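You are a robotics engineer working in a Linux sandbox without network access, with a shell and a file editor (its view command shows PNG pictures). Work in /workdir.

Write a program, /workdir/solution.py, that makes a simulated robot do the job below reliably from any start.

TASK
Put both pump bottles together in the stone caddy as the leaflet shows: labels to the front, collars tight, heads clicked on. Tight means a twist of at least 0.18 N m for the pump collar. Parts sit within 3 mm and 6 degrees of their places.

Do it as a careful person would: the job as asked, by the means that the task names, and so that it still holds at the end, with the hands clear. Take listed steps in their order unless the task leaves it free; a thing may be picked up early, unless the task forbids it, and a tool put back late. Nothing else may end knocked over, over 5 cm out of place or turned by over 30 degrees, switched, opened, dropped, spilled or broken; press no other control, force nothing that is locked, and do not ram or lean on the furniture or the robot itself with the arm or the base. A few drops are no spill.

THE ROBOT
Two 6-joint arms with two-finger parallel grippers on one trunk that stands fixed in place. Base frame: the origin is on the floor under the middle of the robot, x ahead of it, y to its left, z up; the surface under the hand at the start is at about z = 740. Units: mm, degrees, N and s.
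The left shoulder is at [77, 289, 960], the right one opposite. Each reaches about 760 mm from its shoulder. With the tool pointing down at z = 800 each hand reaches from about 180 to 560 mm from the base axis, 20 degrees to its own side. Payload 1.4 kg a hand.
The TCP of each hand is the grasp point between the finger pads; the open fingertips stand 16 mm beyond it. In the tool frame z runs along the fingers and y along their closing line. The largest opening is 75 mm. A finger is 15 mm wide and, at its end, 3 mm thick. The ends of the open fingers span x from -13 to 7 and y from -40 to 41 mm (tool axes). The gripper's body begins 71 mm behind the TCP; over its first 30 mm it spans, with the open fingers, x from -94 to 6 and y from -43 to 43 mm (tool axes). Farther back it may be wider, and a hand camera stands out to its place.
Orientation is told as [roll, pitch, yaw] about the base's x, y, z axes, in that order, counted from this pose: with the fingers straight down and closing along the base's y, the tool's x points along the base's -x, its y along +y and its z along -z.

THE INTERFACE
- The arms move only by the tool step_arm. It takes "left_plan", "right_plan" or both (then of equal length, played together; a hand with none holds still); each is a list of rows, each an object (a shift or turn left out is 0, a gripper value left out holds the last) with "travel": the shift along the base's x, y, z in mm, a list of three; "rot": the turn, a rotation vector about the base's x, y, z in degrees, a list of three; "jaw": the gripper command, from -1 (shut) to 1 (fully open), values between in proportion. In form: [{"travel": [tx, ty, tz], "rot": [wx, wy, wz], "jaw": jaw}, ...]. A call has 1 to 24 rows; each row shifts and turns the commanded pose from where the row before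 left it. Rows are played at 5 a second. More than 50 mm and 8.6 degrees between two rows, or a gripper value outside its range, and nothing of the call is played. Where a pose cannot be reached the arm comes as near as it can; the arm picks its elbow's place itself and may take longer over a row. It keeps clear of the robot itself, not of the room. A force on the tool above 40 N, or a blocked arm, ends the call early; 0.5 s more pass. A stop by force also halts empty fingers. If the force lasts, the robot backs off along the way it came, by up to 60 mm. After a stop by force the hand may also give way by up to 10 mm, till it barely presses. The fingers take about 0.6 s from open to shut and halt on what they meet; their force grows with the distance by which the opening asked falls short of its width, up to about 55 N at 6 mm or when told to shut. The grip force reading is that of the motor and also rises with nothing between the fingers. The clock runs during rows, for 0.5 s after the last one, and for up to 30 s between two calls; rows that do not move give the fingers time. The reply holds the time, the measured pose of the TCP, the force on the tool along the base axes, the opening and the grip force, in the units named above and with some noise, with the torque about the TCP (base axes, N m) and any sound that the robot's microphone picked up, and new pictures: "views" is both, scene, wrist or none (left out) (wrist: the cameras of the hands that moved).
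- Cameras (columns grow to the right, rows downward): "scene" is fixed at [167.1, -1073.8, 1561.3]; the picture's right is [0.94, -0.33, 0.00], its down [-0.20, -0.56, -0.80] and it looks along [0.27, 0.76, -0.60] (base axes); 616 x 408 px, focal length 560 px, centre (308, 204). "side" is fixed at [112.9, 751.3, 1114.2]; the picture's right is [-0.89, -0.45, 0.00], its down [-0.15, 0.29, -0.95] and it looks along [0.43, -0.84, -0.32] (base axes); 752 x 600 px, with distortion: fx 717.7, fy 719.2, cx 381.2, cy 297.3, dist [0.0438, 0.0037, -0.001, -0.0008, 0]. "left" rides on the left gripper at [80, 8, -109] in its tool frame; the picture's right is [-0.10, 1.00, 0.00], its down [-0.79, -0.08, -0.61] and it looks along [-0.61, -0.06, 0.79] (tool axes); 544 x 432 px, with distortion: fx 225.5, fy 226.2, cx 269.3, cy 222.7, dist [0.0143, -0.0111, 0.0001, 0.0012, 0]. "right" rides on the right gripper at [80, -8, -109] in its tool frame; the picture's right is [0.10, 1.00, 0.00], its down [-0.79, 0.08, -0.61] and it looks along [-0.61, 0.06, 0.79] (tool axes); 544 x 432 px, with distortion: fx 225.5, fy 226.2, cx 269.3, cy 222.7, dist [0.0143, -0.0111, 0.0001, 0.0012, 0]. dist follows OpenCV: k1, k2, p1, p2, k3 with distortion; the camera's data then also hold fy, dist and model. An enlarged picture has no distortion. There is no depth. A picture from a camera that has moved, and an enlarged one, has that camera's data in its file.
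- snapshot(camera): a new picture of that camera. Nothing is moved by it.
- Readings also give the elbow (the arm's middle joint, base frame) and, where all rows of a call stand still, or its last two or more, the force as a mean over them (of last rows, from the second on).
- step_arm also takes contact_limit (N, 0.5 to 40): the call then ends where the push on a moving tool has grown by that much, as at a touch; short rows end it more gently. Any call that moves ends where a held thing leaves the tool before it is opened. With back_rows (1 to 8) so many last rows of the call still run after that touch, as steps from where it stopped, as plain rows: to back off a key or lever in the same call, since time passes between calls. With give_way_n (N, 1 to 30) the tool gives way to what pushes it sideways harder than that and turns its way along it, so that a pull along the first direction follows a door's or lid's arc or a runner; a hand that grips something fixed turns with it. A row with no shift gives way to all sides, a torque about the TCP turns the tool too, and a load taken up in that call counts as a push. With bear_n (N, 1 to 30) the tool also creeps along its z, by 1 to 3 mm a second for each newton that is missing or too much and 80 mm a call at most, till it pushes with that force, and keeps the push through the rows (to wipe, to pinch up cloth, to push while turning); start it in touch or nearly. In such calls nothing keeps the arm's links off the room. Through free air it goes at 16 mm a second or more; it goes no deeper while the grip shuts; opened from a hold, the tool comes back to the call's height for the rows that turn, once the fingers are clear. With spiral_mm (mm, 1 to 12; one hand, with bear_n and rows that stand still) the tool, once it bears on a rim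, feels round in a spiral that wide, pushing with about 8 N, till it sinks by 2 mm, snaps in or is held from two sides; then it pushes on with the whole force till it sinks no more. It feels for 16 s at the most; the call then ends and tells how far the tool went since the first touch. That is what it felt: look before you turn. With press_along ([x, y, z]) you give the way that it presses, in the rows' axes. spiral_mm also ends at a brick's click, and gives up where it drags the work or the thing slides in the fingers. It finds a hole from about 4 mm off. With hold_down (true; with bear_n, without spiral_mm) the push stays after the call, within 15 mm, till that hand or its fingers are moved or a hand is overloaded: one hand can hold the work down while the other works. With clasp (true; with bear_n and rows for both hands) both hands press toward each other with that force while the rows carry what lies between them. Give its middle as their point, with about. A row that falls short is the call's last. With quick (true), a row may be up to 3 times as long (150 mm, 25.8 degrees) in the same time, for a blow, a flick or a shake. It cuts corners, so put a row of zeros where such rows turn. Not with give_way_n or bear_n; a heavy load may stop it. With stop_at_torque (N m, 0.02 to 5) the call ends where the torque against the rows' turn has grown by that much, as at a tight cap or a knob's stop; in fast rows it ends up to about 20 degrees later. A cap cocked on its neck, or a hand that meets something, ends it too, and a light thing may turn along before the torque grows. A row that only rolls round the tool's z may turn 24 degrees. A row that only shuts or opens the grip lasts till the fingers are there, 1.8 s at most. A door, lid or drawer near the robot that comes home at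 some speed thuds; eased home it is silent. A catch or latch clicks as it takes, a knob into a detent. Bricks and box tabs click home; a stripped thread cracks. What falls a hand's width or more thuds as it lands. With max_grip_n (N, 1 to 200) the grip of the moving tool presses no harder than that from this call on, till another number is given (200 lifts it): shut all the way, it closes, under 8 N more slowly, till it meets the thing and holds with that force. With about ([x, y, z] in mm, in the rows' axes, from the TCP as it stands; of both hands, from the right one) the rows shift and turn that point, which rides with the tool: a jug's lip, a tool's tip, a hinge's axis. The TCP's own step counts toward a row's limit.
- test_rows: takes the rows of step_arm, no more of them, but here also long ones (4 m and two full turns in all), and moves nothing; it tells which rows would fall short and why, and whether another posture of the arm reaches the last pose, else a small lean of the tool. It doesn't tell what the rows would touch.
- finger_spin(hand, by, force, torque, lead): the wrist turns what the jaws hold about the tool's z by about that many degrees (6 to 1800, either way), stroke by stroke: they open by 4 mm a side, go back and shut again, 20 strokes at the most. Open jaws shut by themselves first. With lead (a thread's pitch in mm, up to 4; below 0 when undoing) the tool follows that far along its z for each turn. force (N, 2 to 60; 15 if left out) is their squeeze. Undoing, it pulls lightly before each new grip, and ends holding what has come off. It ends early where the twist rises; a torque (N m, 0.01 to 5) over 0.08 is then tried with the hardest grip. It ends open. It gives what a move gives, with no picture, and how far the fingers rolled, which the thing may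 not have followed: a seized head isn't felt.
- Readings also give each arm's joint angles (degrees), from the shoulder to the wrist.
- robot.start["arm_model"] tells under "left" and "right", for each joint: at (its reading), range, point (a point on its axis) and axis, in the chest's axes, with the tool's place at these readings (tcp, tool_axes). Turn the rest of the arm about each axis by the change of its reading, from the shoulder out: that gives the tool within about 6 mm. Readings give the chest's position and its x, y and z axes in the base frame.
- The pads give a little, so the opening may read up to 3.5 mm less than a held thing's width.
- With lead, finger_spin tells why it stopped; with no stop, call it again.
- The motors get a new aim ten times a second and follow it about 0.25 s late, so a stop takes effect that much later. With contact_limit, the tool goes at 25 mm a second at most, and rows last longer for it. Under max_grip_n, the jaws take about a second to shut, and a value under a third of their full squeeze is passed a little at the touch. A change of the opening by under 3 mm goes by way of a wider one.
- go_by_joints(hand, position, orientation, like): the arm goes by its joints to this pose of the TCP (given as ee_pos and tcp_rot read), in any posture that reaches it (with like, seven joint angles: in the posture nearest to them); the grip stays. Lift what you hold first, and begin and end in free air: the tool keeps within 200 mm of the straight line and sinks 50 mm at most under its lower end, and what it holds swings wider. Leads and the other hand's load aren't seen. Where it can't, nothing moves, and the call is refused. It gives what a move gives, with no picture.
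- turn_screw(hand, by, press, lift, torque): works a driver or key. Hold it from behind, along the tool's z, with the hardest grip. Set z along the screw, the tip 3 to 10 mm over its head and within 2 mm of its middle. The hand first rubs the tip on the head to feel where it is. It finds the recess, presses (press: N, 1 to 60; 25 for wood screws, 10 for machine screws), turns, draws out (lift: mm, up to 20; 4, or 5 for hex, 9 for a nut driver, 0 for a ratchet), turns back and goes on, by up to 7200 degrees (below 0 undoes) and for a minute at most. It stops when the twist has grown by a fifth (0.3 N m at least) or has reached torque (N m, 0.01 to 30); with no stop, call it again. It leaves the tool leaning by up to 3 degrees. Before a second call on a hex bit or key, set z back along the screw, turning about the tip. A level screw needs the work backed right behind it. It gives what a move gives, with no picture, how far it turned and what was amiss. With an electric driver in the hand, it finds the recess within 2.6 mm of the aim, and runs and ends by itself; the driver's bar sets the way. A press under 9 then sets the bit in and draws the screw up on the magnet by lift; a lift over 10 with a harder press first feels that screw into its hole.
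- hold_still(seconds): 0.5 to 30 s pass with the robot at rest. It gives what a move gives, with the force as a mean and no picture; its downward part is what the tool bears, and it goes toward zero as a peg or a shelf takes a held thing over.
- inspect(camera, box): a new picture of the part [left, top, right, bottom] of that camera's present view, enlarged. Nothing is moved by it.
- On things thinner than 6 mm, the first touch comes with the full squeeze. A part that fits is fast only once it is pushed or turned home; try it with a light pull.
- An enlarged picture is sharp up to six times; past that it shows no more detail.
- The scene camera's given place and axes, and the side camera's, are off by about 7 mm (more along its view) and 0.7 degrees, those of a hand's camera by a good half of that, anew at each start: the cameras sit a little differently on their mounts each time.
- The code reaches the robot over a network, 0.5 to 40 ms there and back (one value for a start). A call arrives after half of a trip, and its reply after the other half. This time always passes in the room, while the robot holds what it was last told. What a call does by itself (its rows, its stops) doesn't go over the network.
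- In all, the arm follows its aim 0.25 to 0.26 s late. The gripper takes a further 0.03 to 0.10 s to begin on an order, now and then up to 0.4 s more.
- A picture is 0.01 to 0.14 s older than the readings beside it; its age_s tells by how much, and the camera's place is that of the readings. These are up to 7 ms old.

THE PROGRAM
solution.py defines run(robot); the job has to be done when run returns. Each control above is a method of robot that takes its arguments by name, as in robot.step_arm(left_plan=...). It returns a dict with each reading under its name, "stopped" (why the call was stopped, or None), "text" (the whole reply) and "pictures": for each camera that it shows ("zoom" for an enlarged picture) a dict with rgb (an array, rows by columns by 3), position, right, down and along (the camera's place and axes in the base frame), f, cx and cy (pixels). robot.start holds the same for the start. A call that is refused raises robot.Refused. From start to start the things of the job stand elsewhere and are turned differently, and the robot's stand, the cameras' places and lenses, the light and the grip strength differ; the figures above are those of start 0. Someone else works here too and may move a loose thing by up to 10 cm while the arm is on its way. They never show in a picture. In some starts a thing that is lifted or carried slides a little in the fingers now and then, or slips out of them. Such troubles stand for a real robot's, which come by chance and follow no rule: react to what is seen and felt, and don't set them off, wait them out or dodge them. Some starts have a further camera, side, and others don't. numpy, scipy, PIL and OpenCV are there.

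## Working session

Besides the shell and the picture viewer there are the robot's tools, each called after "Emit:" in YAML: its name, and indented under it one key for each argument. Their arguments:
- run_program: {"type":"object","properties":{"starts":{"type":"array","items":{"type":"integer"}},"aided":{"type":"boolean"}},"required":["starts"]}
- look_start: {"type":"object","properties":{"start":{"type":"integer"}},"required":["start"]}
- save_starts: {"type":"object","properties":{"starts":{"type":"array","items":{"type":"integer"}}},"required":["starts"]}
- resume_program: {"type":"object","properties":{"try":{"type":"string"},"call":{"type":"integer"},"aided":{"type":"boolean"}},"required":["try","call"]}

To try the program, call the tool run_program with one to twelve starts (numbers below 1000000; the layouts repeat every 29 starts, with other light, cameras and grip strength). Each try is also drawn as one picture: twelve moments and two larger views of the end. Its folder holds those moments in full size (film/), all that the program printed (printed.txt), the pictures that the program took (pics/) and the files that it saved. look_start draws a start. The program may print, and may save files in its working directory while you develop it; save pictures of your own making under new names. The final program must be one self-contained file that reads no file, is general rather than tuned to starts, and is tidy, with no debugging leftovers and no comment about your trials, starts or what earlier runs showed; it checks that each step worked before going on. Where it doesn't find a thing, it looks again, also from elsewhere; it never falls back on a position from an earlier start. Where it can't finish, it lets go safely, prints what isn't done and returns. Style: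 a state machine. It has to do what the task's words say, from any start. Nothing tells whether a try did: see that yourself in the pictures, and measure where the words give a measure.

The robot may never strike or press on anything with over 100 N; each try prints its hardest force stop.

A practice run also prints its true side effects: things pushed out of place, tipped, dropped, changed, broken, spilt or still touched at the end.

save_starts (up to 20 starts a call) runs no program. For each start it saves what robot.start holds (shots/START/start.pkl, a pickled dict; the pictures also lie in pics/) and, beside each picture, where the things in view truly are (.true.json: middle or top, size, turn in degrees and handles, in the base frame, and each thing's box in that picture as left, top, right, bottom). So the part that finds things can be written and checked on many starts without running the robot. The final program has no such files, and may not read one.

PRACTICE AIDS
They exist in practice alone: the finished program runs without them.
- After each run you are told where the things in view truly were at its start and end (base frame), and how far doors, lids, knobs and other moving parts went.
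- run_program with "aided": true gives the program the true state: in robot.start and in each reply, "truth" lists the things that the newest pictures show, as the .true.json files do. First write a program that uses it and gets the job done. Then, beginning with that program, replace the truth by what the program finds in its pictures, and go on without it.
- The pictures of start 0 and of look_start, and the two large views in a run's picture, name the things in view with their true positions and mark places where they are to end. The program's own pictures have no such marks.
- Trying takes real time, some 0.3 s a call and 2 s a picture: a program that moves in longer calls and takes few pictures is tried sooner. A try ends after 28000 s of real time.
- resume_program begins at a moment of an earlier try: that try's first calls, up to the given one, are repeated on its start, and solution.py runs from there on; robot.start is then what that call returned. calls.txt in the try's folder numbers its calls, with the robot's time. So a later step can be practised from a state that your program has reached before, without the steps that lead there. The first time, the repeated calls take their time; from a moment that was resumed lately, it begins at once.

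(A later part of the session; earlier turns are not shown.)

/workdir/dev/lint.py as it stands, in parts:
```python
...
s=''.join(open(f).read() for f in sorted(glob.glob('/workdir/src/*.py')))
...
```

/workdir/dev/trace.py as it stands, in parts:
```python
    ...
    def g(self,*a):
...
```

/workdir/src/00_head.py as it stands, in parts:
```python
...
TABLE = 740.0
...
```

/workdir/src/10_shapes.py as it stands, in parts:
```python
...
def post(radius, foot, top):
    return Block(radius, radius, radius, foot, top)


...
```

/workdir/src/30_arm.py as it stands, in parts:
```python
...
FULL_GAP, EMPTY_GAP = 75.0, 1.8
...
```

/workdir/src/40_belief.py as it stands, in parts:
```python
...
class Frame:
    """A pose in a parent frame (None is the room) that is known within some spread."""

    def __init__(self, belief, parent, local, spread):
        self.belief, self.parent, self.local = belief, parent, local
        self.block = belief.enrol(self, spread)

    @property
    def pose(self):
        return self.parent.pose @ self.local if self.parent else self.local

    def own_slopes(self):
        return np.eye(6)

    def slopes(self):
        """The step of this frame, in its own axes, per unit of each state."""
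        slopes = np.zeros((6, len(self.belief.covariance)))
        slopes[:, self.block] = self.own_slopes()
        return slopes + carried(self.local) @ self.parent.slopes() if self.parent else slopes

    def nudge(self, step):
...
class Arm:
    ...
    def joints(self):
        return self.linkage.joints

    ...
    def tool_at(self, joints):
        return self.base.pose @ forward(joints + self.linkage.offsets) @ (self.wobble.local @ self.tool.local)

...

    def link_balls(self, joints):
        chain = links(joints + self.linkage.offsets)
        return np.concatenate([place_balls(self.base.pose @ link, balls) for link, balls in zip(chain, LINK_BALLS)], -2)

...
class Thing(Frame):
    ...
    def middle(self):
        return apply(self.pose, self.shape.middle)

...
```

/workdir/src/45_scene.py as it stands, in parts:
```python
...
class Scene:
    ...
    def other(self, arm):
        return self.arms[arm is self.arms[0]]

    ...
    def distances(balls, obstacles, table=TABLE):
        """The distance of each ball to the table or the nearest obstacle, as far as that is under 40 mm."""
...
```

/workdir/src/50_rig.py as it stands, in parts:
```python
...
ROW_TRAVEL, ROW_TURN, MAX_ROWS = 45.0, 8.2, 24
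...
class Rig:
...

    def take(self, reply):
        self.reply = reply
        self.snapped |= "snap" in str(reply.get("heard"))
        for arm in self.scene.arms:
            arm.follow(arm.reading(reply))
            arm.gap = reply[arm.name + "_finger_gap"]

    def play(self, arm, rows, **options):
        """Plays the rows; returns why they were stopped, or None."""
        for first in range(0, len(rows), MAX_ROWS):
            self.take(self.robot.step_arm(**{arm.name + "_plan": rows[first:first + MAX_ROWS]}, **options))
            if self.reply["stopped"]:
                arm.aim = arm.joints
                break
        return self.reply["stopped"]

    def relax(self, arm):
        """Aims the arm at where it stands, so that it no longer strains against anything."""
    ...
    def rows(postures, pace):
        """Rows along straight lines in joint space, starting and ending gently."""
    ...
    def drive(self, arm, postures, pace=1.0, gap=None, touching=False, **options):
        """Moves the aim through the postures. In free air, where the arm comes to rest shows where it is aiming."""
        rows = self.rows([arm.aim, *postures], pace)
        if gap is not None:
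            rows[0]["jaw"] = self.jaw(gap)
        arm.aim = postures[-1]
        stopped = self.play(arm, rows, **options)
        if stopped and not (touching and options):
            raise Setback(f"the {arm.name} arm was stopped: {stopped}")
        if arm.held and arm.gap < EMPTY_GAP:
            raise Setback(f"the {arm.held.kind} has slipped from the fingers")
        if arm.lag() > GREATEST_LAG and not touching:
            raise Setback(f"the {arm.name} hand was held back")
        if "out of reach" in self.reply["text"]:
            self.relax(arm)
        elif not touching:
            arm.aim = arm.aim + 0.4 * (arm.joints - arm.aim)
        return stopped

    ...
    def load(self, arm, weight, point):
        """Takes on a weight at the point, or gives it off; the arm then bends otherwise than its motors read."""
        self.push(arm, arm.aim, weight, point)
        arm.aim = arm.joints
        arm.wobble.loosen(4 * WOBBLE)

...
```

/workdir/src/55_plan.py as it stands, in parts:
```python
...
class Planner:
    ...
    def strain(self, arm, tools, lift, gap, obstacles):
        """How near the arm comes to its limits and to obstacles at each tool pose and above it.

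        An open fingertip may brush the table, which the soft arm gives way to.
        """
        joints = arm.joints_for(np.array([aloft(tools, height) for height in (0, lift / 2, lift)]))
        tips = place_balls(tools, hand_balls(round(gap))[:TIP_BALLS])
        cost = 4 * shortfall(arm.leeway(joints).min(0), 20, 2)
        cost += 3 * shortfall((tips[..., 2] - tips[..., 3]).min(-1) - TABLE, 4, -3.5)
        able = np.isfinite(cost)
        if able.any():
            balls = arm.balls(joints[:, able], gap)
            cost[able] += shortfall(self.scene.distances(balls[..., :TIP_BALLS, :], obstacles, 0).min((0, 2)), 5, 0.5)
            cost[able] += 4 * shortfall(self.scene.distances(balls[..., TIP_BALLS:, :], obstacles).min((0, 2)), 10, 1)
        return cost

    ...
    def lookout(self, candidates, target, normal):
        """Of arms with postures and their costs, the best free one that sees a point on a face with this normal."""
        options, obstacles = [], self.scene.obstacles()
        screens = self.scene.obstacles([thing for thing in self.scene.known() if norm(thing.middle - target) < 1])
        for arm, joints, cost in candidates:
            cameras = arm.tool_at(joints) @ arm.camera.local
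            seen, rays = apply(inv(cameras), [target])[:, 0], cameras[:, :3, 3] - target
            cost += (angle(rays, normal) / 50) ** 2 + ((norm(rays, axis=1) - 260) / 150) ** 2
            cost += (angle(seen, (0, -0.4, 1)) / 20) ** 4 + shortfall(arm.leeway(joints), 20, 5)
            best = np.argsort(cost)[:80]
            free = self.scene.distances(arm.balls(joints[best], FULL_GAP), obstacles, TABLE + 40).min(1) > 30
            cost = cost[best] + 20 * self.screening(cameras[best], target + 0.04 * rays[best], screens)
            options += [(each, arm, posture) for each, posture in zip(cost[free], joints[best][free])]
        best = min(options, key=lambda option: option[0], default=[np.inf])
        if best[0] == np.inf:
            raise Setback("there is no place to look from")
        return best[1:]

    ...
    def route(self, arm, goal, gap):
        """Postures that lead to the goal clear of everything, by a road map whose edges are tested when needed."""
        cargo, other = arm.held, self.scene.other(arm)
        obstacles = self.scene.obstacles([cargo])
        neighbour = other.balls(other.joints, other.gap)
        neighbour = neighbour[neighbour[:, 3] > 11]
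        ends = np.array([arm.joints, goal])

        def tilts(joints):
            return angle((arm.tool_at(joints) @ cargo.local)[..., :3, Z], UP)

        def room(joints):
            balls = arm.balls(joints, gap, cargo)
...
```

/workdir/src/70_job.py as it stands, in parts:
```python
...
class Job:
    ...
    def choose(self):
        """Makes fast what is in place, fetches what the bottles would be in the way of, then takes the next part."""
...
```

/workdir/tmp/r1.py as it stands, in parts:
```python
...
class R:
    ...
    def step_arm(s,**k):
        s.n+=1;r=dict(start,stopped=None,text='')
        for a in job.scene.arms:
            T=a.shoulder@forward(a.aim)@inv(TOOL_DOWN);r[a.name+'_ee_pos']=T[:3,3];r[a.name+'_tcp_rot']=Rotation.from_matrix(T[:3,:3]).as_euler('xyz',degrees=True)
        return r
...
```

```bash
cd /workdir && export OMP_NUM_THREADS=1 OPENBLAS_NUM_THREADS=1 && cat > tmp/e.py <<'E'
from dev.sub import *
sub('src/40_belief.py','''    def link_balls(self, joints):
''','''    def berth(self, joints):
        """The room round the hand that the robot does not let its other arm enter, as an obstacle."""
        return self.tool_at(joints), [post(105, -235, 80)]

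    def link_balls(self, joints):
''')
sub('src/55_plan.py','''        """How near the arm comes to its limits and to obstacles at each tool pose and above it.
''','''        """How near the arm comes to its limits, to obstacles and to the resting hand at each tool pose and above it.
''','''            balls = arm.balls(joints[:, able], gap)
''','''            balls, other = arm.balls(joints[:, able], gap), self.scene.other(arm)
            obstacles = obstacles + [other.berth(other.rest)]
''','''            best = np.argsort(cost)[:80]
            free = self.scene.distances(arm.balls(joints[best], FULL_GAP), obstacles, TABLE + 40).min(1) > 30
''','''            best, other = np.argsort(cost)[:80], self.scene.other(arm)
            balls = arm.balls(joints[best], FULL_GAP)
            free = self.scene.distances(balls, obstacles + [other.berth(other.rest)], TABLE + 40).min(1) > 30
''','''        obstacles = self.scene.obstacles([cargo])
        neighbour''','''        obstacles = self.scene.obstacles([cargo]) + [other.berth(other.joints)]
        neighbour''')
sub('src/50_rig.py','''        """Plays the rows; returns why they were stopped, or None."""
        for first in range(0, len(rows), MAX_ROWS):
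            self.take(self.robot.step_arm(**{arm.name + "_plan": rows[first:first + MAX_ROWS]}, **options))
            if self.reply["stopped"]:
                arm.aim = arm.joints
                break
        return self.reply["stopped"]
''','''        """Plays the rows as far as the arm can follow them; returns why they were stopped, or None."""
        for first in range(0, len(rows), MAX_ROWS):
            self.take(self.robot.step_arm(**{arm.name + "_plan": rows[first:first + MAX_ROWS]}, **options))
            if self.reply["stopped"]:
                arm.aim = arm.joints
            if self.reply["stopped"] or self.fell_short:
                break
        return self.reply["stopped"]
''','''    def take(self, reply):
''','''    @property
    def fell_short(self):
        return "out of reach" in self.reply["text"]

    def take(self, reply):
''','''        if "out of reach" in self.reply["text"]:
            self.relax(arm)''','''        if self.fell_short:
            self.relax(arm)''')
E
python -m tmp.e && dev/B && python dev/lint.py; cat > tmp/s.py <<'E'
from dev.lib import *
from dev.ld import *
import glob,time
for f in ['039_start149/st/208_choose.pkl']+[sorted(g for g in glob.glob(f'runs/{r}/st/*_choose.pkl') if int(g.split('/')[-1][:3])<=n)[-1][5:] for r,n in (('038_start135',541),('037_start119',544),('039_start148',562),('038_start138',307),('038_start135',190),('039_start147',211))]:
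    j=load(f);t=time.time();s=j.choose();m=j.move
    print(f,s.__name__,round(m.cost,1),m.arm.name,m.thing.kind,m.thing.middle.round(),m.final,m.goal[:3,3].round(),round(time.time()-t,1))
    for a in j.scene.arms:
        t=time.time();print('  ',a.name,len(j.planner.route(a,a.rest,a.gap)),round(time.time()-t,2))
E
python -m tmp.s 2>&1 | grep -v "^MOVE\|^ *$" | head -40
```

```text
2748 lines
unused local hides eye
unused local hides points
unused local hides grow
unused local finger_pieces side
unused local finger_pieces gap
unused local starts off
unused local hand_balls gap
unused local hand_balls x
unused local __init__ along
unused local __init__ belief
unused local lost kinds
unused local occlusion ignore
unused local obstacles ignore
unused local steps at
unused local close_up least
unused local skim start
unused local skim end
unused local detour all_picks
unused local detour keep_off
unused local detour present
unused local place_leaflet steps
unused local place_leaflet attitude
unused local place_leaflet votes
unused local genexpr step
unused local line_up others
unused local review bottle
unused globals {'run'}
attrs never stored ['as_rotvec', 'equations', 'as_matrix', '_replace', 'from_matrix', 'neighbors', 'Refused', 'simplices', 'from_euler', 'step_arm', 'go_by_joints', 'nsimplex', 'snapshot', 'inspect', 'as_euler']
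attrs never loaded []
lines 2638 >120: 0 >130: 0 max 120
Traceback (most recent call last):
  File "/workdir/tmp/s.py", line 4, in <module>
    for f in ['039_start149/st/208_choose.pkl']+[sorted(g for g in glob.glob(f'runs/{r}/st/*_choose.pkl') if int(g.split('/')[-1][:3])<=n)[-1][5:] for r,n in (('038_start135',541),('037_start119',544),('039_start148',562),('038_start138',307),('038_start135',190),('039_start147',211))]:
                                                 ~~~~~~^^^^^^^^^^^^^^^^^^^^^^^^^^^^^^^^^^^^^^^^^^^^^^^^^^^^^^^^^^^^^^^^^^^^^^^^^^^^^^^^^^^
  File "/workdir/tmp/s.py", line 4, in <genexpr>
    for f in ['039_start149/st/208_choose.pkl']+[sorted(g for g in glob.glob(f'runs/{r}/st/*_choose.pkl') if int(g.split('/')[-1][:3])<=n)[-1][5:] for r,n in (('038_start135',541),('037_start119',544),('039_start148',562),('038_start138',307),('038_start135',190),('039_start147',211))]:
                                                                                                             ~~~^^^^^^^^^^^^^^^^^^^^^^
ValueError: invalid literal for int() with base 10: '65_'
```

```bash
cd /workdir && export OMP_NUM_THREADS=1 OPENBLAS_NUM_THREADS=1 && sed -i "s/g.split('\/')\[-1\]\[:3\]/g.split('\/')[-1].split('_')[0]/" tmp/s.py && sed -i "s/sorted(g for g in/sorted((g for g in/; s/<=n)\[-1\]/<=n),key=lambda g:int(g.split('\/')[-1].split('_')[0]))[-1]/" tmp/s.py && python -m tmp.s 2>&1 | grep -v "^MOVE\|^ *$" | head -40
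```

```text
039_start149/st/208_choose.pkl approach 5.9 right barrel [ 345. -280.  752.] True [526.  27. 749.] 1.6
   left 1 0.01
   right 1 0.01
038_start135/st/534_choose.pkl approach 1.7 left head [333. 253. 752.] False [371.  -6. 740.] 3.5
   left 1 0.01
   right 2 0.02
037_start119/st/538_choose.pkl approach 0.3 right head [353. 219. 752.] True [ 429. -209.  749.] 0.5
   left 1 0.02
   right 1 0.01
039_start148/st/556_choose.pkl approach 0.3 right head [356. 216. 752.] True [ 432. -210.  748.] 0.5
   left 1 0.02
   right 1 0.02
038_start138/st/300_choose.pkl approach 0.7 right collar [305. 199. 755.] True [455. -75. 749.] 2.0
   left 1 0.01
   right 1 0.02
038_start135/st/177_choose.pkl approach 0.9 left barrel [400.  54. 752.] True [ 419. -272.  748.] 2.4
   left 1 0.01
   right 1 0.02
039_start147/st/205_choose.pkl approach 0.7 left spring [ 339. -217.  753.] True [527.  12. 748.] 2.6
   left 1 0.02
   right 1 0.01
```

Emit:
run_program:
  starts: [178,207,164,151,152,153,154,155,156,157,158,159]

```text
start 178: the program ran to its end; ended at 878 s after 673 calls; force stops 0; side effects: none; picture: runs/040_start178/film.png
truly, at the start (base frame, mm): stone caddy middle [581.0, 34.0, 756.0], turned 9.0 degrees; hand wash bottle middle [604.0, 161.0, 794.0], turned -51.0 degrees; pump barrel middle [346.0, -279.0, 753.0], turned -69.0 degrees; pump spring middle [446.0, -7.0, 753.0], turned 123.0 degrees; pump piston middle [569.0, -389.0, 764.0], turned -22.0 degrees; dish soap bottle middle [664.0, 295.0, 794.0], turned -113.0 degrees; pump barrel middle [574.0, -148.0, 752.0], turned -34.0 degrees; pump spring middle [398.0, 11.0, 753.0], turned 81.0 degrees; pump piston middle [414.0, -152.0, 764.0], turned -177.0 degrees; pump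 collar middle [488.0, 213.0, 755.0], turned 12.0 degrees; pump head middle [546.0, 296.0, 752.0], turned -126.0 degrees; pump collar middle [407.0, 152.0, 755.0], turned -14.0 degrees; pump head middle [425.0, 356.0, 752.0], turned -111.0 degrees; pump stand middle [622.0, -215.0, 778.0], turned -90.0 degrees
truly, at the end (base frame, mm): stone caddy middle [581.0, 34.0, 756.0], turned 9.0 degrees; hand wash bottle middle [529.0, 25.0, 802.0], turned 8.0 degrees; pump barrel middle [529.0, 26.0, 815.0], turned 50.0 degrees; pump spring middle [631.0, 43.0, 843.0], turned 62.0 degrees; pump piston middle [529.0, 26.0, 880.0], turned 36.0 degrees; dish soap bottle middle [632.0, 42.0, 802.0], turned 8.0 degrees; pump barrel middle [632.0, 42.0, 815.0], turned 124.0 degrees; pump spring middle [529.0, 26.0, 843.0], turned 33.0 degrees; pump piston middle [632.0, 42.0, 880.0], turned -178.0 degrees; pump collar middle [529.0, 25.0, 858.0], turned -8.0 degrees; pump head middle [633.0, 32.0, 906.0], turned 9.0 degrees; pump collar middle [632.0, 42.0, 858.0], turned -38.0 degrees; pump head middle [531.0, 15.0, 906.0], turned 9.0 degrees
Both pump bottles are put together.

start 207: the program ran to its end; ended at 871 s after 683 calls; force stops 0; side effects: none; picture: runs/040_start207/film.png
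truly, at the start (base frame, mm): stone caddy middle [581.0, 34.0, 756.0], turned 9.0 degrees; hand wash bottle middle [604.0, 161.0, 794.0], turned -51.0 degrees; pump barrel middle [346.0, -279.0, 753.0], turned -69.0 degrees; pump spring middle [446.0, -7.0, 753.0], turned 123.0 degrees; pump piston middle [569.0, -389.0, 764.0], turned -22.0 degrees; dish soap bottle middle [664.0, 295.0, 794.0], turned -113.0 degrees; pump barrel middle [574.0, -148.0, 752.0], turned -34.0 degrees; pump spring middle [398.0, 11.0, 753.0], turned 81.0 degrees; pump piston middle [414.0, -152.0, 764.0], turned -177.0 degrees; pump collar middle [488.0, 213.0, 755.0], turned 12.0 degrees; pump head middle [546.0, 296.0, 752.0], turned -126.0 degrees; pump collar middle [407.0, 152.0, 755.0], turned -14.0 degrees; pump head middle [425.0, 356.0, 752.0], turned -111.0 degrees; pump stand middle [622.0, -215.0, 778.0], turned -90.0 degrees
truly, at the end (base frame, mm): stone caddy middle [581.0, 34.0, 756.0], turned 9.0 degrees; hand wash bottle middle [530.0, 26.0, 802.0], turned 8.0 degrees; pump barrel middle [529.0, 26.0, 815.0], turned 48.0 degrees; pump piston middle [529.0, 26.0, 880.0], turned -17.0 degrees; dish soap bottle middle [632.0, 42.0, 802.0], turned 8.0 degrees; pump piston middle [632.0, 42.0, 880.0], turned -119.0 degrees; pump collar middle [632.0, 42.0, 858.0], turned -93.0 degrees; pump head middle [634.0, 32.0, 906.0], turned 8.0 degrees; pump collar middle [530.0, 26.0, 858.0], turned -56.0 degrees; pump head middle [531.0, 15.0, 906.0], turned 9.0 degrees
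Setback in approach: the collar is not where it was.
Both pump bottles are put together.

start 164: the program ran to its end; ended at 788 s after 623 calls; force stops 0; side effects: none; picture: runs/040_start164/film.png
truly, at the start (base frame, mm): stone caddy middle [427.0, -218.0, 756.0], turned -101.0 degrees; hand wash bottle middle [537.0, -65.0, 794.0], turned 84.0 degrees; pump barrel middle [599.0, -220.0, 752.0], turned 110.0 degrees; pump spring middle [541.0, -508.0, 753.0], turned 127.0 degrees; pump piston middle [321.0, -433.0, 764.0], turned -21.0 degrees; dish soap bottle middle [460.0, 78.0, 794.0], turned 148.0 degrees; pump barrel middle [411.0, -490.0, 752.0], turned 161.0 degrees; pump spring middle [509.0, -436.0, 753.0], turned 50.0 degrees; pump piston middle [555.0, -582.0, 764.0], turned -175.0 degrees; pump collar middle [380.0, -41.0, 755.0], turned 60.0 degrees; pump head middle [440.0, 169.0, 752.0], turned -102.0 degrees; pump collar middle [353.0, 112.0, 755.0], turned 142.0 degrees; pump head middle [330.0, 254.0, 752.0], turned -89.0 degrees; pump stand middle [572.0, -365.0, 778.0], turned -90.0 degrees
truly, at the end (base frame, mm): stone caddy middle [427.0, -218.0, 756.0], turned -101.0 degrees; hand wash bottle middle [437.0, -167.0, 802.0], turned -102.0 degrees; pump barrel middle [418.0, -268.0, 815.0], turned 13.0 degrees; pump spring middle [438.0, -168.0, 843.0], turned 86.0 degrees; pump piston middle [437.0, -167.0, 880.0], turned -26.0 degrees; dish soap bottle middle [418.0, -269.0, 802.0], turned -102.0 degrees; pump barrel middle [437.0, -167.0, 815.0], turned 33.0 degrees; pump spring middle [419.0, -268.0, 843.0], turned 86.0 degrees; pump piston middle [418.0, -268.0, 880.0], turned 144.0 degrees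; pump collar middle [437.0, -167.0, 858.0], turned 89.0 degrees; pump head middle [427.0, -165.0, 906.0], turned -101.0 degrees; pump collar middle [418.0, -269.0, 858.0], turned -15.0 degrees; pump head middle [408.0, -266.0, 906.0], turned -102.0 degrees; pump stand middle [572.0, -365.0, 778.0], turned -90.0 degrees
Setback in insert: the barrel is not seen where it should be.
Setback in insert: the barrel is not seen where it should be.
Both pump bottles are put together.

start 151: the program ran to its end; ended at 789 s after 624 calls; force stops 0; side effects: none; picture: runs/040_start151/film.png
truly, at the start (base frame, mm): stone caddy middle [490.0, -134.0, 756.0], turned -170.0 degrees; hand wash bottle middle [502.0, 54.0, 794.0], turned 103.0 degrees; pump barrel middle [791.0, -299.0, 752.0], turned 52.0 degrees; pump spring middle [519.0, -447.0, 753.0], turned -13.0 degrees; pump piston middle [414.0, -443.0, 764.0], turned -76.0 degrees; dish soap bottle middle [733.0, 151.0, 794.0], turned -107.0 degrees; pump barrel middle [417.0, -517.0, 751.0], turned 29.0 degrees; pump spring middle [404.0, 8.0, 753.0], turned 42.0 degrees; pump piston middle [655.0, -102.0, 764.0], turned 11.0 degrees; pump collar middle [431.0, 62.0, 755.0], turned 14.0 degrees; pump head middle [590.0, 248.0, 752.0], turned -66.0 degrees; pump collar middle [522.0, 160.0, 755.0], turned -95.0 degrees; pump head middle [385.0, 243.0, 752.0], turned -106.0 degrees; pump stand middle [622.0, -315.0, 778.0], turned -90.0 degrees
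truly, at the end (base frame, mm): stone caddy middle [490.0, -134.0, 756.0], turned -170.0 degrees; hand wash bottle middle [541.0, -125.0, 802.0], turned -171.0 degrees; pump barrel middle [541.0, -125.0, 815.0], turned 41.0 degrees; pump spring middle [437.0, -142.0, 843.0], turned 132.0 degrees; pump piston middle [542.0, -125.0, 880.0], turned -67.0 degrees; dish soap bottle middle [439.0, -142.0, 802.0], turned -172.0 degrees; pump barrel middle [438.0, -143.0, 815.0], turned 68.0 degrees; pump spring middle [541.0, -126.0, 843.0], turned -62.0 degrees; pump piston middle [439.0, -143.0, 880.0], turned -90.0 degrees; pump collar middle [541.0, -125.0, 858.0], turned -57.0 degrees; pump head middle [540.0, -115.0, 906.0], turned -172.0 degrees; pump collar middle [439.0, -142.0, 858.0], turned -87.0 degrees; pump head middle [437.0, -132.0, 906.0], turned -170.0 degrees; pump stand middle [621.0, -318.0, 778.0], turned -91.0 degrees
Setback in approach: the spring is not where it was.
Both pump bottles are put together.

start 152: the program ran to its end; ended at 933 s after 714 calls; force stops 0; side effects: none; picture: runs/040_start152/film.png
truly, at the start (base frame, mm): stone caddy middle [509.0, -169.0, 756.0], turned 80.0 degrees; hand wash bottle middle [533.0, 81.0, 794.0], turned -89.0 degrees; pump barrel middle [711.0, -344.0, 752.0], turned -10.0 degrees; pump spring middle [354.0, -362.0, 753.0], turned -109.0 degrees; pump piston middle [512.0, -520.0, 764.0], turned -93.0 degrees; dish soap bottle middle [606.0, 48.0, 794.0], turned -103.0 degrees; pump barrel middle [576.0, -526.0, 752.0], turned -9.0 degrees; pump spring middle [479.0, -329.0, 753.0], turned 130.0 degrees; pump piston middle [723.0, -219.0, 764.0], turned -164.0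 degrees; pump collar middle [472.0, -8.0, 755.0], turned -40.0 degrees; pump head middle [367.0, 167.0, 752.0], turned 11.0 degrees; pump collar middle [405.0, 32.0, 755.0], turned -89.0 degrees; pump head middle [536.0, 176.0, 752.0], turned -116.0 degrees; pump stand middle [622.0, -365.0, 778.0], turned -90.0 degrees
truly, at the end (base frame, mm): stone caddy middle [509.0, -169.0, 756.0], turned 80.0 degrees; hand wash bottle middle [499.0, -221.0, 802.0], turned 78.0 degrees; pump barrel middle [518.0, -119.0, 815.0], turned 65.0 degrees; pump spring middle [517.0, -118.0, 843.0], turned -20.0 degrees; pump piston middle [517.0, -119.0, 880.0], turned -42.0 degrees; dish soap bottle middle [518.0, -119.0, 802.0], turned 79.0 degrees; pump barrel middle [499.0, -221.0, 815.0], turned 133.0 degrees; pump spring middle [498.0, -221.0, 843.0], turned 175.0 degrees; pump piston middle [499.0, -221.0, 880.0], turned -168.0 degrees; pump collar middle [499.0, -221.0, 858.0], turned -94.0 degrees; pump head middle [527.0, -120.0, 906.0], turned 81.0 degrees; pump collar middle [518.0, -119.0, 858.0], turned -149.0 degrees; pump head middle [509.0, -223.0, 906.0], turned 79.0 degrees; pump stand middle [619.0, -366.0, 778.0], turned -90.0 degrees
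Both pump bottles are put together.

start 153: the program ran to its end; ended at 715 s after 548 calls; force stops 0; side effects: none; picture: runs/040_start153/film.png
truly, at the start (base frame, mm): stone caddy middle [466.0, -25.0, 756.0], turned 172.0 degrees; hand wash bottle middle [521.0, 123.0, 794.0], turned -59.0 degrees; pump barrel middle [443.0, -374.0, 751.0], turned 57.0 degrees; pump spring middle [451.0, -182.0, 753.0], turned 83.0 degrees; pump piston middle [575.0, -158.0, 764.0], turned 86.0 degrees; dish soap bottle middle [572.0, 242.0, 794.0], turned -110.0 degrees; pump barrel middle [335.0, -335.0, 751.0], turned 152.0 degrees; pump spring middle [507.0, -165.0, 753.0], turned -143.0 degrees; pump piston middle [317.0, -227.0, 764.0], turned -19.0 degrees; pump collar middle [333.0, 92.0, 755.0], turned -64.0 degrees; pump head middle [430.0, 216.0, 752.0], turned 120.0 degrees; pump collar middle [343.0, 170.0, 755.0], turned -59.0 degrees; pump head middle [344.0, 331.0, 752.0], turned -123.0 degrees; pump stand middle [572.0, -265.0, 778.0], turned -90.0 degrees
truly, at the end (base frame, mm): stone caddy middle [466.0, -25.0, 756.0], turned 172.0 degrees; hand wash bottle middle [518.0, -32.0, 802.0], turned 171.0 degrees; pump barrel middle [415.0, -18.0, 815.0], turned 169.0 degrees; pump spring middle [516.0, -33.0, 843.0], turned 180.0 degrees; pump piston middle [415.0, -18.0, 880.0], turned 72.0 degrees; dish soap bottle middle [415.0, -18.0, 802.0], turned 170.0 degrees; pump barrel middle [517.0, -33.0, 815.0], turned -179.0 degrees; pump spring middle [414.0, -18.0, 843.0], turned -179.0 degrees; pump piston middle [517.0, -33.0, 880.0], turned -21.0 degrees; pump collar middle [415.0, -18.0, 858.0], turned -16.0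 degrees; pump head middle [519.0, -22.0, 906.0], turned 171.0 degrees; pump collar middle [518.0, -32.0, 858.0], turned -88.0 degrees; pump head middle [417.0, -8.0, 906.0], turned 170.0 degrees; pump stand middle [572.0, -265.0, 778.0], turned -90.0 degrees
Both pump bottles are put together.

start 154: the program ran to its end; ended at 739 s after 571 calls; force stops 0; side effects: none; picture: runs/040_start154/film.png
truly, at the start (base frame, mm): stone caddy middle [514.0, -137.0, 756.0], turned -94.0 degrees; hand wash bottle middle [650.0, 68.0, 794.0], turned -49.0 degrees; pump barrel middle [505.0, -426.0, 752.0], turned -121.0 degrees; pump spring middle [363.0, -125.0, 753.0], turned 5.0 degrees; pump piston middle [628.0, -188.0, 764.0], turned -141.0 degrees; dish soap bottle middle [555.0, 156.0, 794.0], turned -70.0 degrees; pump barrel middle [369.0, -391.0, 751.0], turned 18.0 degrees; pump spring middle [599.0, -109.0, 753.0], turned -177.0 degrees; pump piston middle [412.0, -158.0, 764.0], turned -42.0 degrees; pump collar middle [401.0, 7.0, 755.0], turned -54.0 degrees; pump head middle [474.0, 189.0, 752.0], turned -157.0 degrees; pump collar middle [440.0, 105.0, 755.0], turned -50.0 degrees; pump head middle [579.0, 287.0, 752.0], turned -84.0 degrees; pump stand middle [622.0, -365.0, 778.0], turned -90.0 degrees
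truly, at the end (base frame, mm): stone caddy middle [514.0, -137.0, 756.0], turned -94.0 degrees; hand wash bottle middle [517.0, -85.0, 802.0], turned -95.0 degrees; pump barrel middle [510.0, -189.0, 815.0], turned 168.0 degrees; pump spring middle [510.0, -190.0, 843.0], turned -51.0 degrees; pump piston middle [511.0, -189.0, 880.0], turned 145.0 degrees; dish soap bottle middle [510.0, -189.0, 802.0], turned -95.0 degrees; pump barrel middle [517.0, -86.0, 815.0], turned 55.0 degrees; pump spring middle [517.0, -87.0, 843.0], turned -147.0 degrees; pump piston middle [518.0, -86.0, 880.0], turned -65.0 degrees; pump collar middle [517.0, -85.0, 858.0], turned -161.0 degrees; pump head middle [500.0, -188.0, 906.0], turned -94.0 degrees; pump collar middle [510.0, -189.0, 858.0], turned -148.0 degrees; pump head middle [507.0, -85.0, 906.0], turned -94.0 degrees
Both pump bottles are put together.

start 155: the program ran to its end; ended at 914 s after 708 calls; force stops 0; side effects: none; picture: runs/040_start155/film.png
truly, at the start (base frame, mm): stone caddy middle [575.0, 15.0, 756.0], turned -134.0 degrees; hand wash bottle middle [565.0, 234.0, 794.0], turned -48.0 degrees; pump barrel middle [455.0, -316.0, 752.0], turned 52.0 degrees; pump spring middle [704.0, -122.0, 753.0], turned -64.0 degrees; pump piston middle [401.0, -193.0, 764.0], turned -54.0 degrees; dish soap bottle middle [676.0, 285.0, 794.0], turned 69.0 degrees; pump barrel middle [472.0, -191.0, 752.0], turned 24.0 degrees; pump spring middle [357.0, -348.0, 753.0], turned -28.0 degrees; pump piston middle [414.0, -90.0, 764.0], turned 71.0 degrees; pump collar middle [406.0, 48.0, 755.0], turned 27.0 degrees; pump head middle [453.0, 324.0, 752.0], turned -7.0 degrees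; pump collar middle [424.0, 156.0, 755.0], turned -61.0 degrees; pump head middle [588.0, 327.0, 752.0], turned 133.0 degrees; pump stand middle [622.0, -215.0, 778.0], turned -90.0 degrees
truly, at the end (base frame, mm): stone caddy middle [575.0, 15.0, 756.0], turned -134.0 degrees; hand wash bottle middle [611.0, 52.0, 802.0], turned -134.0 degrees; pump barrel middle [539.0, -24.0, 815.0], turned 67.0 degrees; pump spring middle [613.0, 52.0, 843.0], turned -95.0 degrees; pump piston middle [539.0, -23.0, 880.0], turned -132.0 degrees; dish soap bottle middle [539.0, -23.0, 802.0], turned -135.0 degrees; pump barrel middle [611.0, 52.0, 815.0], turned 89.0 degrees; pump spring middle [540.0, -22.0, 843.0], turned 99.0 degrees; pump piston middle [611.0, 52.0, 880.0], turned 143.0 degrees; pump collar middle [611.0, 52.0, 858.0], turned 36.0 degrees; pump head middle [604.0, 59.0, 906.0], turned -134.0 degrees; pump collar middle [539.0, -23.0, 858.0], turned -75.0 degrees; pump head middle [532.0, -16.0, 906.0], turned -134.0 degrees
Both pump bottles are put together.

start 156: the program ran to its end; ended at 725 s after 546 calls; force stops 0; side effects: none; picture: runs/040_start156/film.png
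truly, at the start (base frame, mm): stone caddy middle [435.0, -167.0, 756.0], turned -74.0 degrees; hand wash bottle middle [414.0, 52.0, 794.0], turned -88.0 degrees; pump barrel middle [447.0, -15.0, 752.0], turned -76.0 degrees; pump spring middle [274.0, -335.0, 753.0], turned -95.0 degrees; pump piston middle [283.0, -285.0, 764.0], turned 162.0 degrees; dish soap bottle middle [472.0, 161.0, 794.0], turned -94.0 degrees; pump barrel middle [361.0, -412.0, 752.0], turned 124.0 degrees; pump spring middle [338.0, -482.0, 753.0], turned 106.0 degrees; pump piston middle [287.0, -444.0, 764.0], turned -166.0 degrees; pump collar middle [283.0, -95.0, 755.0], turned -77.0 degrees; pump head middle [459.0, 222.0, 752.0], turned -96.0 degrees; pump collar middle [339.0, 30.0, 755.0], turned 93.0 degrees; pump head middle [328.0, 150.0, 752.0], turned 172.0 degrees; pump stand middle [522.0, -365.0, 778.0], turned -90.0 degrees
truly, at the end (base frame, mm): stone caddy middle [435.0, -167.0, 756.0], turned -74.0 degrees; hand wash bottle middle [420.0, -117.0, 802.0], turned -75.0 degrees; pump barrel middle [450.0, -217.0, 815.0], turned 24.0 degrees; pump spring middle [450.0, -218.0, 843.0], turned -62.0 degrees; pump piston middle [420.0, -117.0, 880.0], turned -166.0 degrees; dish soap bottle middle [450.0, -217.0, 802.0], turned -75.0 degrees; pump barrel middle [420.0, -117.0, 815.0], turned 176.0 degrees; pump spring middle [419.0, -118.0, 843.0], turned 117.0 degrees; pump piston middle [450.0, -216.0, 880.0], turned 170.0 degrees; pump collar middle [420.0, -117.0, 858.0], turned -163.0 degrees; pump head middle [440.0, -219.0, 906.0], turned -73.0 degrees; pump collar middle [450.0, -217.0, 858.0], turned 67.0 degrees; pump head middle [410.0, -120.0, 906.0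], turned -73.0 degrees; pump stand middle [522.0, -365.0, 778.0], turned -90.0 degrees
Both pump bottles are put together.

start 157: the program ran to its end; ended at 706 s after 543 calls; force stops 0; side effects: none; picture: runs/040_start157/film.png
truly, at the start (base frame, mm): stone caddy middle [488.0, -163.0, 756.0], turned -89.0 degrees; hand wash bottle middle [627.0, -37.0, 794.0], turned -96.0 degrees; pump barrel middle [377.0, -396.0, 752.0], turned -176.0 degrees; pump spring middle [325.0, -591.0, 753.0], turned 92.0 degrees; pump piston middle [363.0, -237.0, 764.0], turned -159.0 degrees; dish soap bottle middle [649.0, 114.0, 794.0], turned -93.0 degrees; pump barrel middle [643.0, -251.0, 752.0], turned -85.0 degrees; pump spring middle [483.0, -303.0, 753.0], turned 56.0 degrees; pump piston middle [649.0, -308.0, 764.0], turned 20.0 degrees; pump collar middle [336.0, -65.0, 755.0], turned 40.0 degrees; pump head middle [451.0, 28.0, 752.0], turned -124.0 degrees; pump collar middle [336.0, 46.0, 755.0], turned -55.0 degrees; pump head middle [427.0, 198.0, 752.0], turned -117.0 degrees; pump stand middle [572.0, -415.0, 778.0], turned -90.0 degrees
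truly, at the end (base frame, mm): stone caddy middle [488.0, -163.0, 756.0], turned -89.0 degrees; hand wash bottle middle [487.0, -112.0, 802.0], turned -90.0 degrees; pump barrel middle [489.0, -215.0, 815.0], turned 29.0 degrees; pump spring middle [487.0, -113.0, 843.0], turned 88.0 degrees; pump piston middle [490.0, -215.0, 880.0], turned 155.0 degrees; dish soap bottle middle [490.0, -215.0, 802.0], turned -89.0 degrees; pump barrel middle [487.0, -112.0, 815.0], turned 50.0 degrees; pump spring middle [489.0, -216.0, 843.0], turned 1.0 degrees; pump piston middle [488.0, -112.0, 880.0], turned -8.0 degrees; pump collar middle [487.0, -112.0, 858.0], turned 2.0 degrees; pump head middle [479.0, -215.0, 906.0], turned -89.0 degrees; pump collar middle [490.0, -215.0, 858.0], turned -87.0 degrees; pump head middle [477.0, -112.0, 906.0], turned -88.0 degrees; pump stand middle [572.0, -415.0, 778.0], turned -90.0 degrees
Both pump bottles are put together.

start 158: the program ran to its end; ended at 698 s after 525 calls; force stops 0; side effects: none; picture: runs/040_start158/film.png
truly, at the start (base frame, mm): stone caddy middle [388.0, 32.0, 756.0], turned 155.0 degrees; hand wash bottle middle [433.0, 211.0, 794.0], turned -94.0 degrees; pump barrel middle [526.0, 226.0, 752.0], turned 47.0 degrees; pump spring middle [443.0, -144.0, 753.0], turned -78.0 degrees; pump piston middle [424.0, -313.0, 764.0], turned -139.0 degrees; dish soap bottle middle [585.0, 320.0, 794.0], turned -136.0 degrees; pump barrel middle [380.0, -218.0, 752.0], turned -94.0 degrees; pump spring middle [459.0, -96.0, 753.0], turned -84.0 degrees; pump piston middle [316.0, -98.0, 764.0], turned -3.0 degrees; pump collar middle [344.0, 163.0, 755.0], turned -76.0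 degrees; pump head middle [431.0, 295.0, 752.0], turned 32.0 degrees; pump collar middle [327.0, 269.0, 755.0], turned -62.0 degrees; pump head middle [384.0, 376.0, 752.0], turned -115.0 degrees; pump stand middle [522.0, -215.0, 778.0], turned -90.0 degrees
truly, at the end (base frame, mm): stone caddy middle [388.0, 32.0, 756.0], turned 155.0 degrees; hand wash bottle middle [436.0, 10.0, 802.0], turned 154.0 degrees; pump barrel middle [341.0, 53.0, 815.0], turned -23.0 degrees; pump spring middle [340.0, 54.0, 843.0], turned -82.0 degrees; pump piston middle [341.0, 53.0, 880.0], turned -177.0 degrees; dish soap bottle middle [341.0, 53.0, 802.0], turned 154.0 degrees; pump barrel middle [436.0, 10.0, 815.0], turned -167.0 degrees; pump spring middle [435.0, 9.0, 843.0], turned -90.0 degrees; pump piston middle [436.0, 9.0, 880.0], turned 48.0 degrees; pump collar middle [341.0, 53.0, 858.0], turned -162.0 degrees; pump head middle [345.0, 62.0, 906.0], turned 155.0 degrees; pump collar middle [436.0, 10.0, 858.0], turned -87.0 degrees; pump head middle [440.0, 19.0, 906.0], turned 156.0 degrees; pump stand middle [522.0, -215.0, 778.0], turned -90.0 degrees
Both pump bottles are put together.

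start 159: the program ran to its end; ended at 820 s after 629 calls; force stops 0; side effects: none; picture: runs/040_start159/film.png
truly, at the start (base frame, mm): stone caddy middle [534.0, -132.0, 756.0], turned 121.0 degrees; hand wash bottle middle [451.0, 47.0, 794.0], turned -61.0 degrees; pump barrel middle [473.0, -348.0, 751.0], turned -165.0 degrees; pump spring middle [477.0, -495.0, 753.0], turned 44.0 degrees; pump piston middle [314.0, -168.0, 764.0], turned 25.0 degrees; dish soap bottle middle [616.0, 57.0, 794.0], turned -145.0 degrees; pump barrel middle [383.0, -461.0, 751.0], turned -91.0 degrees; pump spring middle [390.0, -358.0, 753.0], turned 35.0 degrees; pump piston middle [430.0, -558.0, 764.0], turned 106.0 degrees; pump collar middle [361.0, -79.0, 755.0], turned -119.0 degrees; pump head middle [467.0, 167.0, 752.0], turned -33.0 degrees; pump collar middle [350.0, 137.0, 755.0], turned -86.0 degrees; pump head middle [361.0, 241.0, 752.0], turned -69.0 degrees; pump stand middle [572.0, -365.0, 778.0], turned -90.0 degrees
truly, at the end (base frame, mm): stone caddy middle [534.0, -132.0, 756.0], turned 121.0 degrees; hand wash bottle middle [561.0, -177.0, 802.0], turned 119.0 degrees; pump barrel middle [560.0, -177.0, 815.0], turned 126.0 degrees; pump spring middle [560.0, -177.0, 843.0], turned 138.0 degrees; pump piston middle [507.0, -87.0, 880.0], turned 0.0 degrees; dish soap bottle middle [507.0, -87.0, 802.0], turned 119.0 degrees; pump barrel middle [507.0, -87.0, 815.0], turned 36.0 degrees; pump spring middle [506.0, -88.0, 843.0], turned 136.0 degrees; pump piston middle [561.0, -177.0, 880.0], turned 123.0 degrees; pump collar middle [561.0, -177.0, 858.0], turned -165.0 degrees; pump head middle [516.0,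 -82.0, 906.0], turned 121.0 degrees; pump collar middle [507.0, -87.0, 858.0], turned -117.0 degrees; pump head middle [570.0, -172.0, 906.0], turned 121.0 degrees; pump stand middle [572.0, -365.0, 778.0], turned -90.0 degrees
Both pump bottles are put together.
```

```bash
cd /workdir && grep -n "SETBACK" runs/040_start164/log.txt runs/040_start207/log.txt runs/040_start151/log.txt | head; ls; ls tmp/*.png | head -50; ls runs | head -20
```

```text
runs/040_start164/log.txt:746:[308 t354 c94] SETBACK insert the barrel is not seen where it should be
runs/040_start164/log.txt:774:[324 t362 c97] SETBACK insert the barrel is not seen where it should be
runs/040_start207/log.txt:1034:[475 t585 c114] SETBACK approach the collar is not where it was
runs/040_start151/log.txt:634:[288 t309 c79] SETBACK approach the spring is not where it was
dev
exp
old
pics
runs
shots
solution.py
src
start0
tmp
tmp/004_start0.png
tmp/004_start10.png
tmp/004_start5.png
tmp/004_start9.png
tmp/005_start0.png
tmp/a.png
tmp/b.png
tmp/c.png
tmp/fit_barrel.png
tmp/fit_bottle.png
tmp/fit_caddy.png
tmp/fit_collar.png
tmp/fit_head.png
tmp/fit_piston.png
tmp/fit_spring.png
tmp/fit_stand.png
001_start0
003_start0
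004_start0
004_start10
004_start5
004_start9
005_start0
006_start0
007_start0
008_start0
008_start5
008_start9
009_start0
020_start9
021_start30
021_start31
021_start33
021_start35
021_start36
021_start37
```

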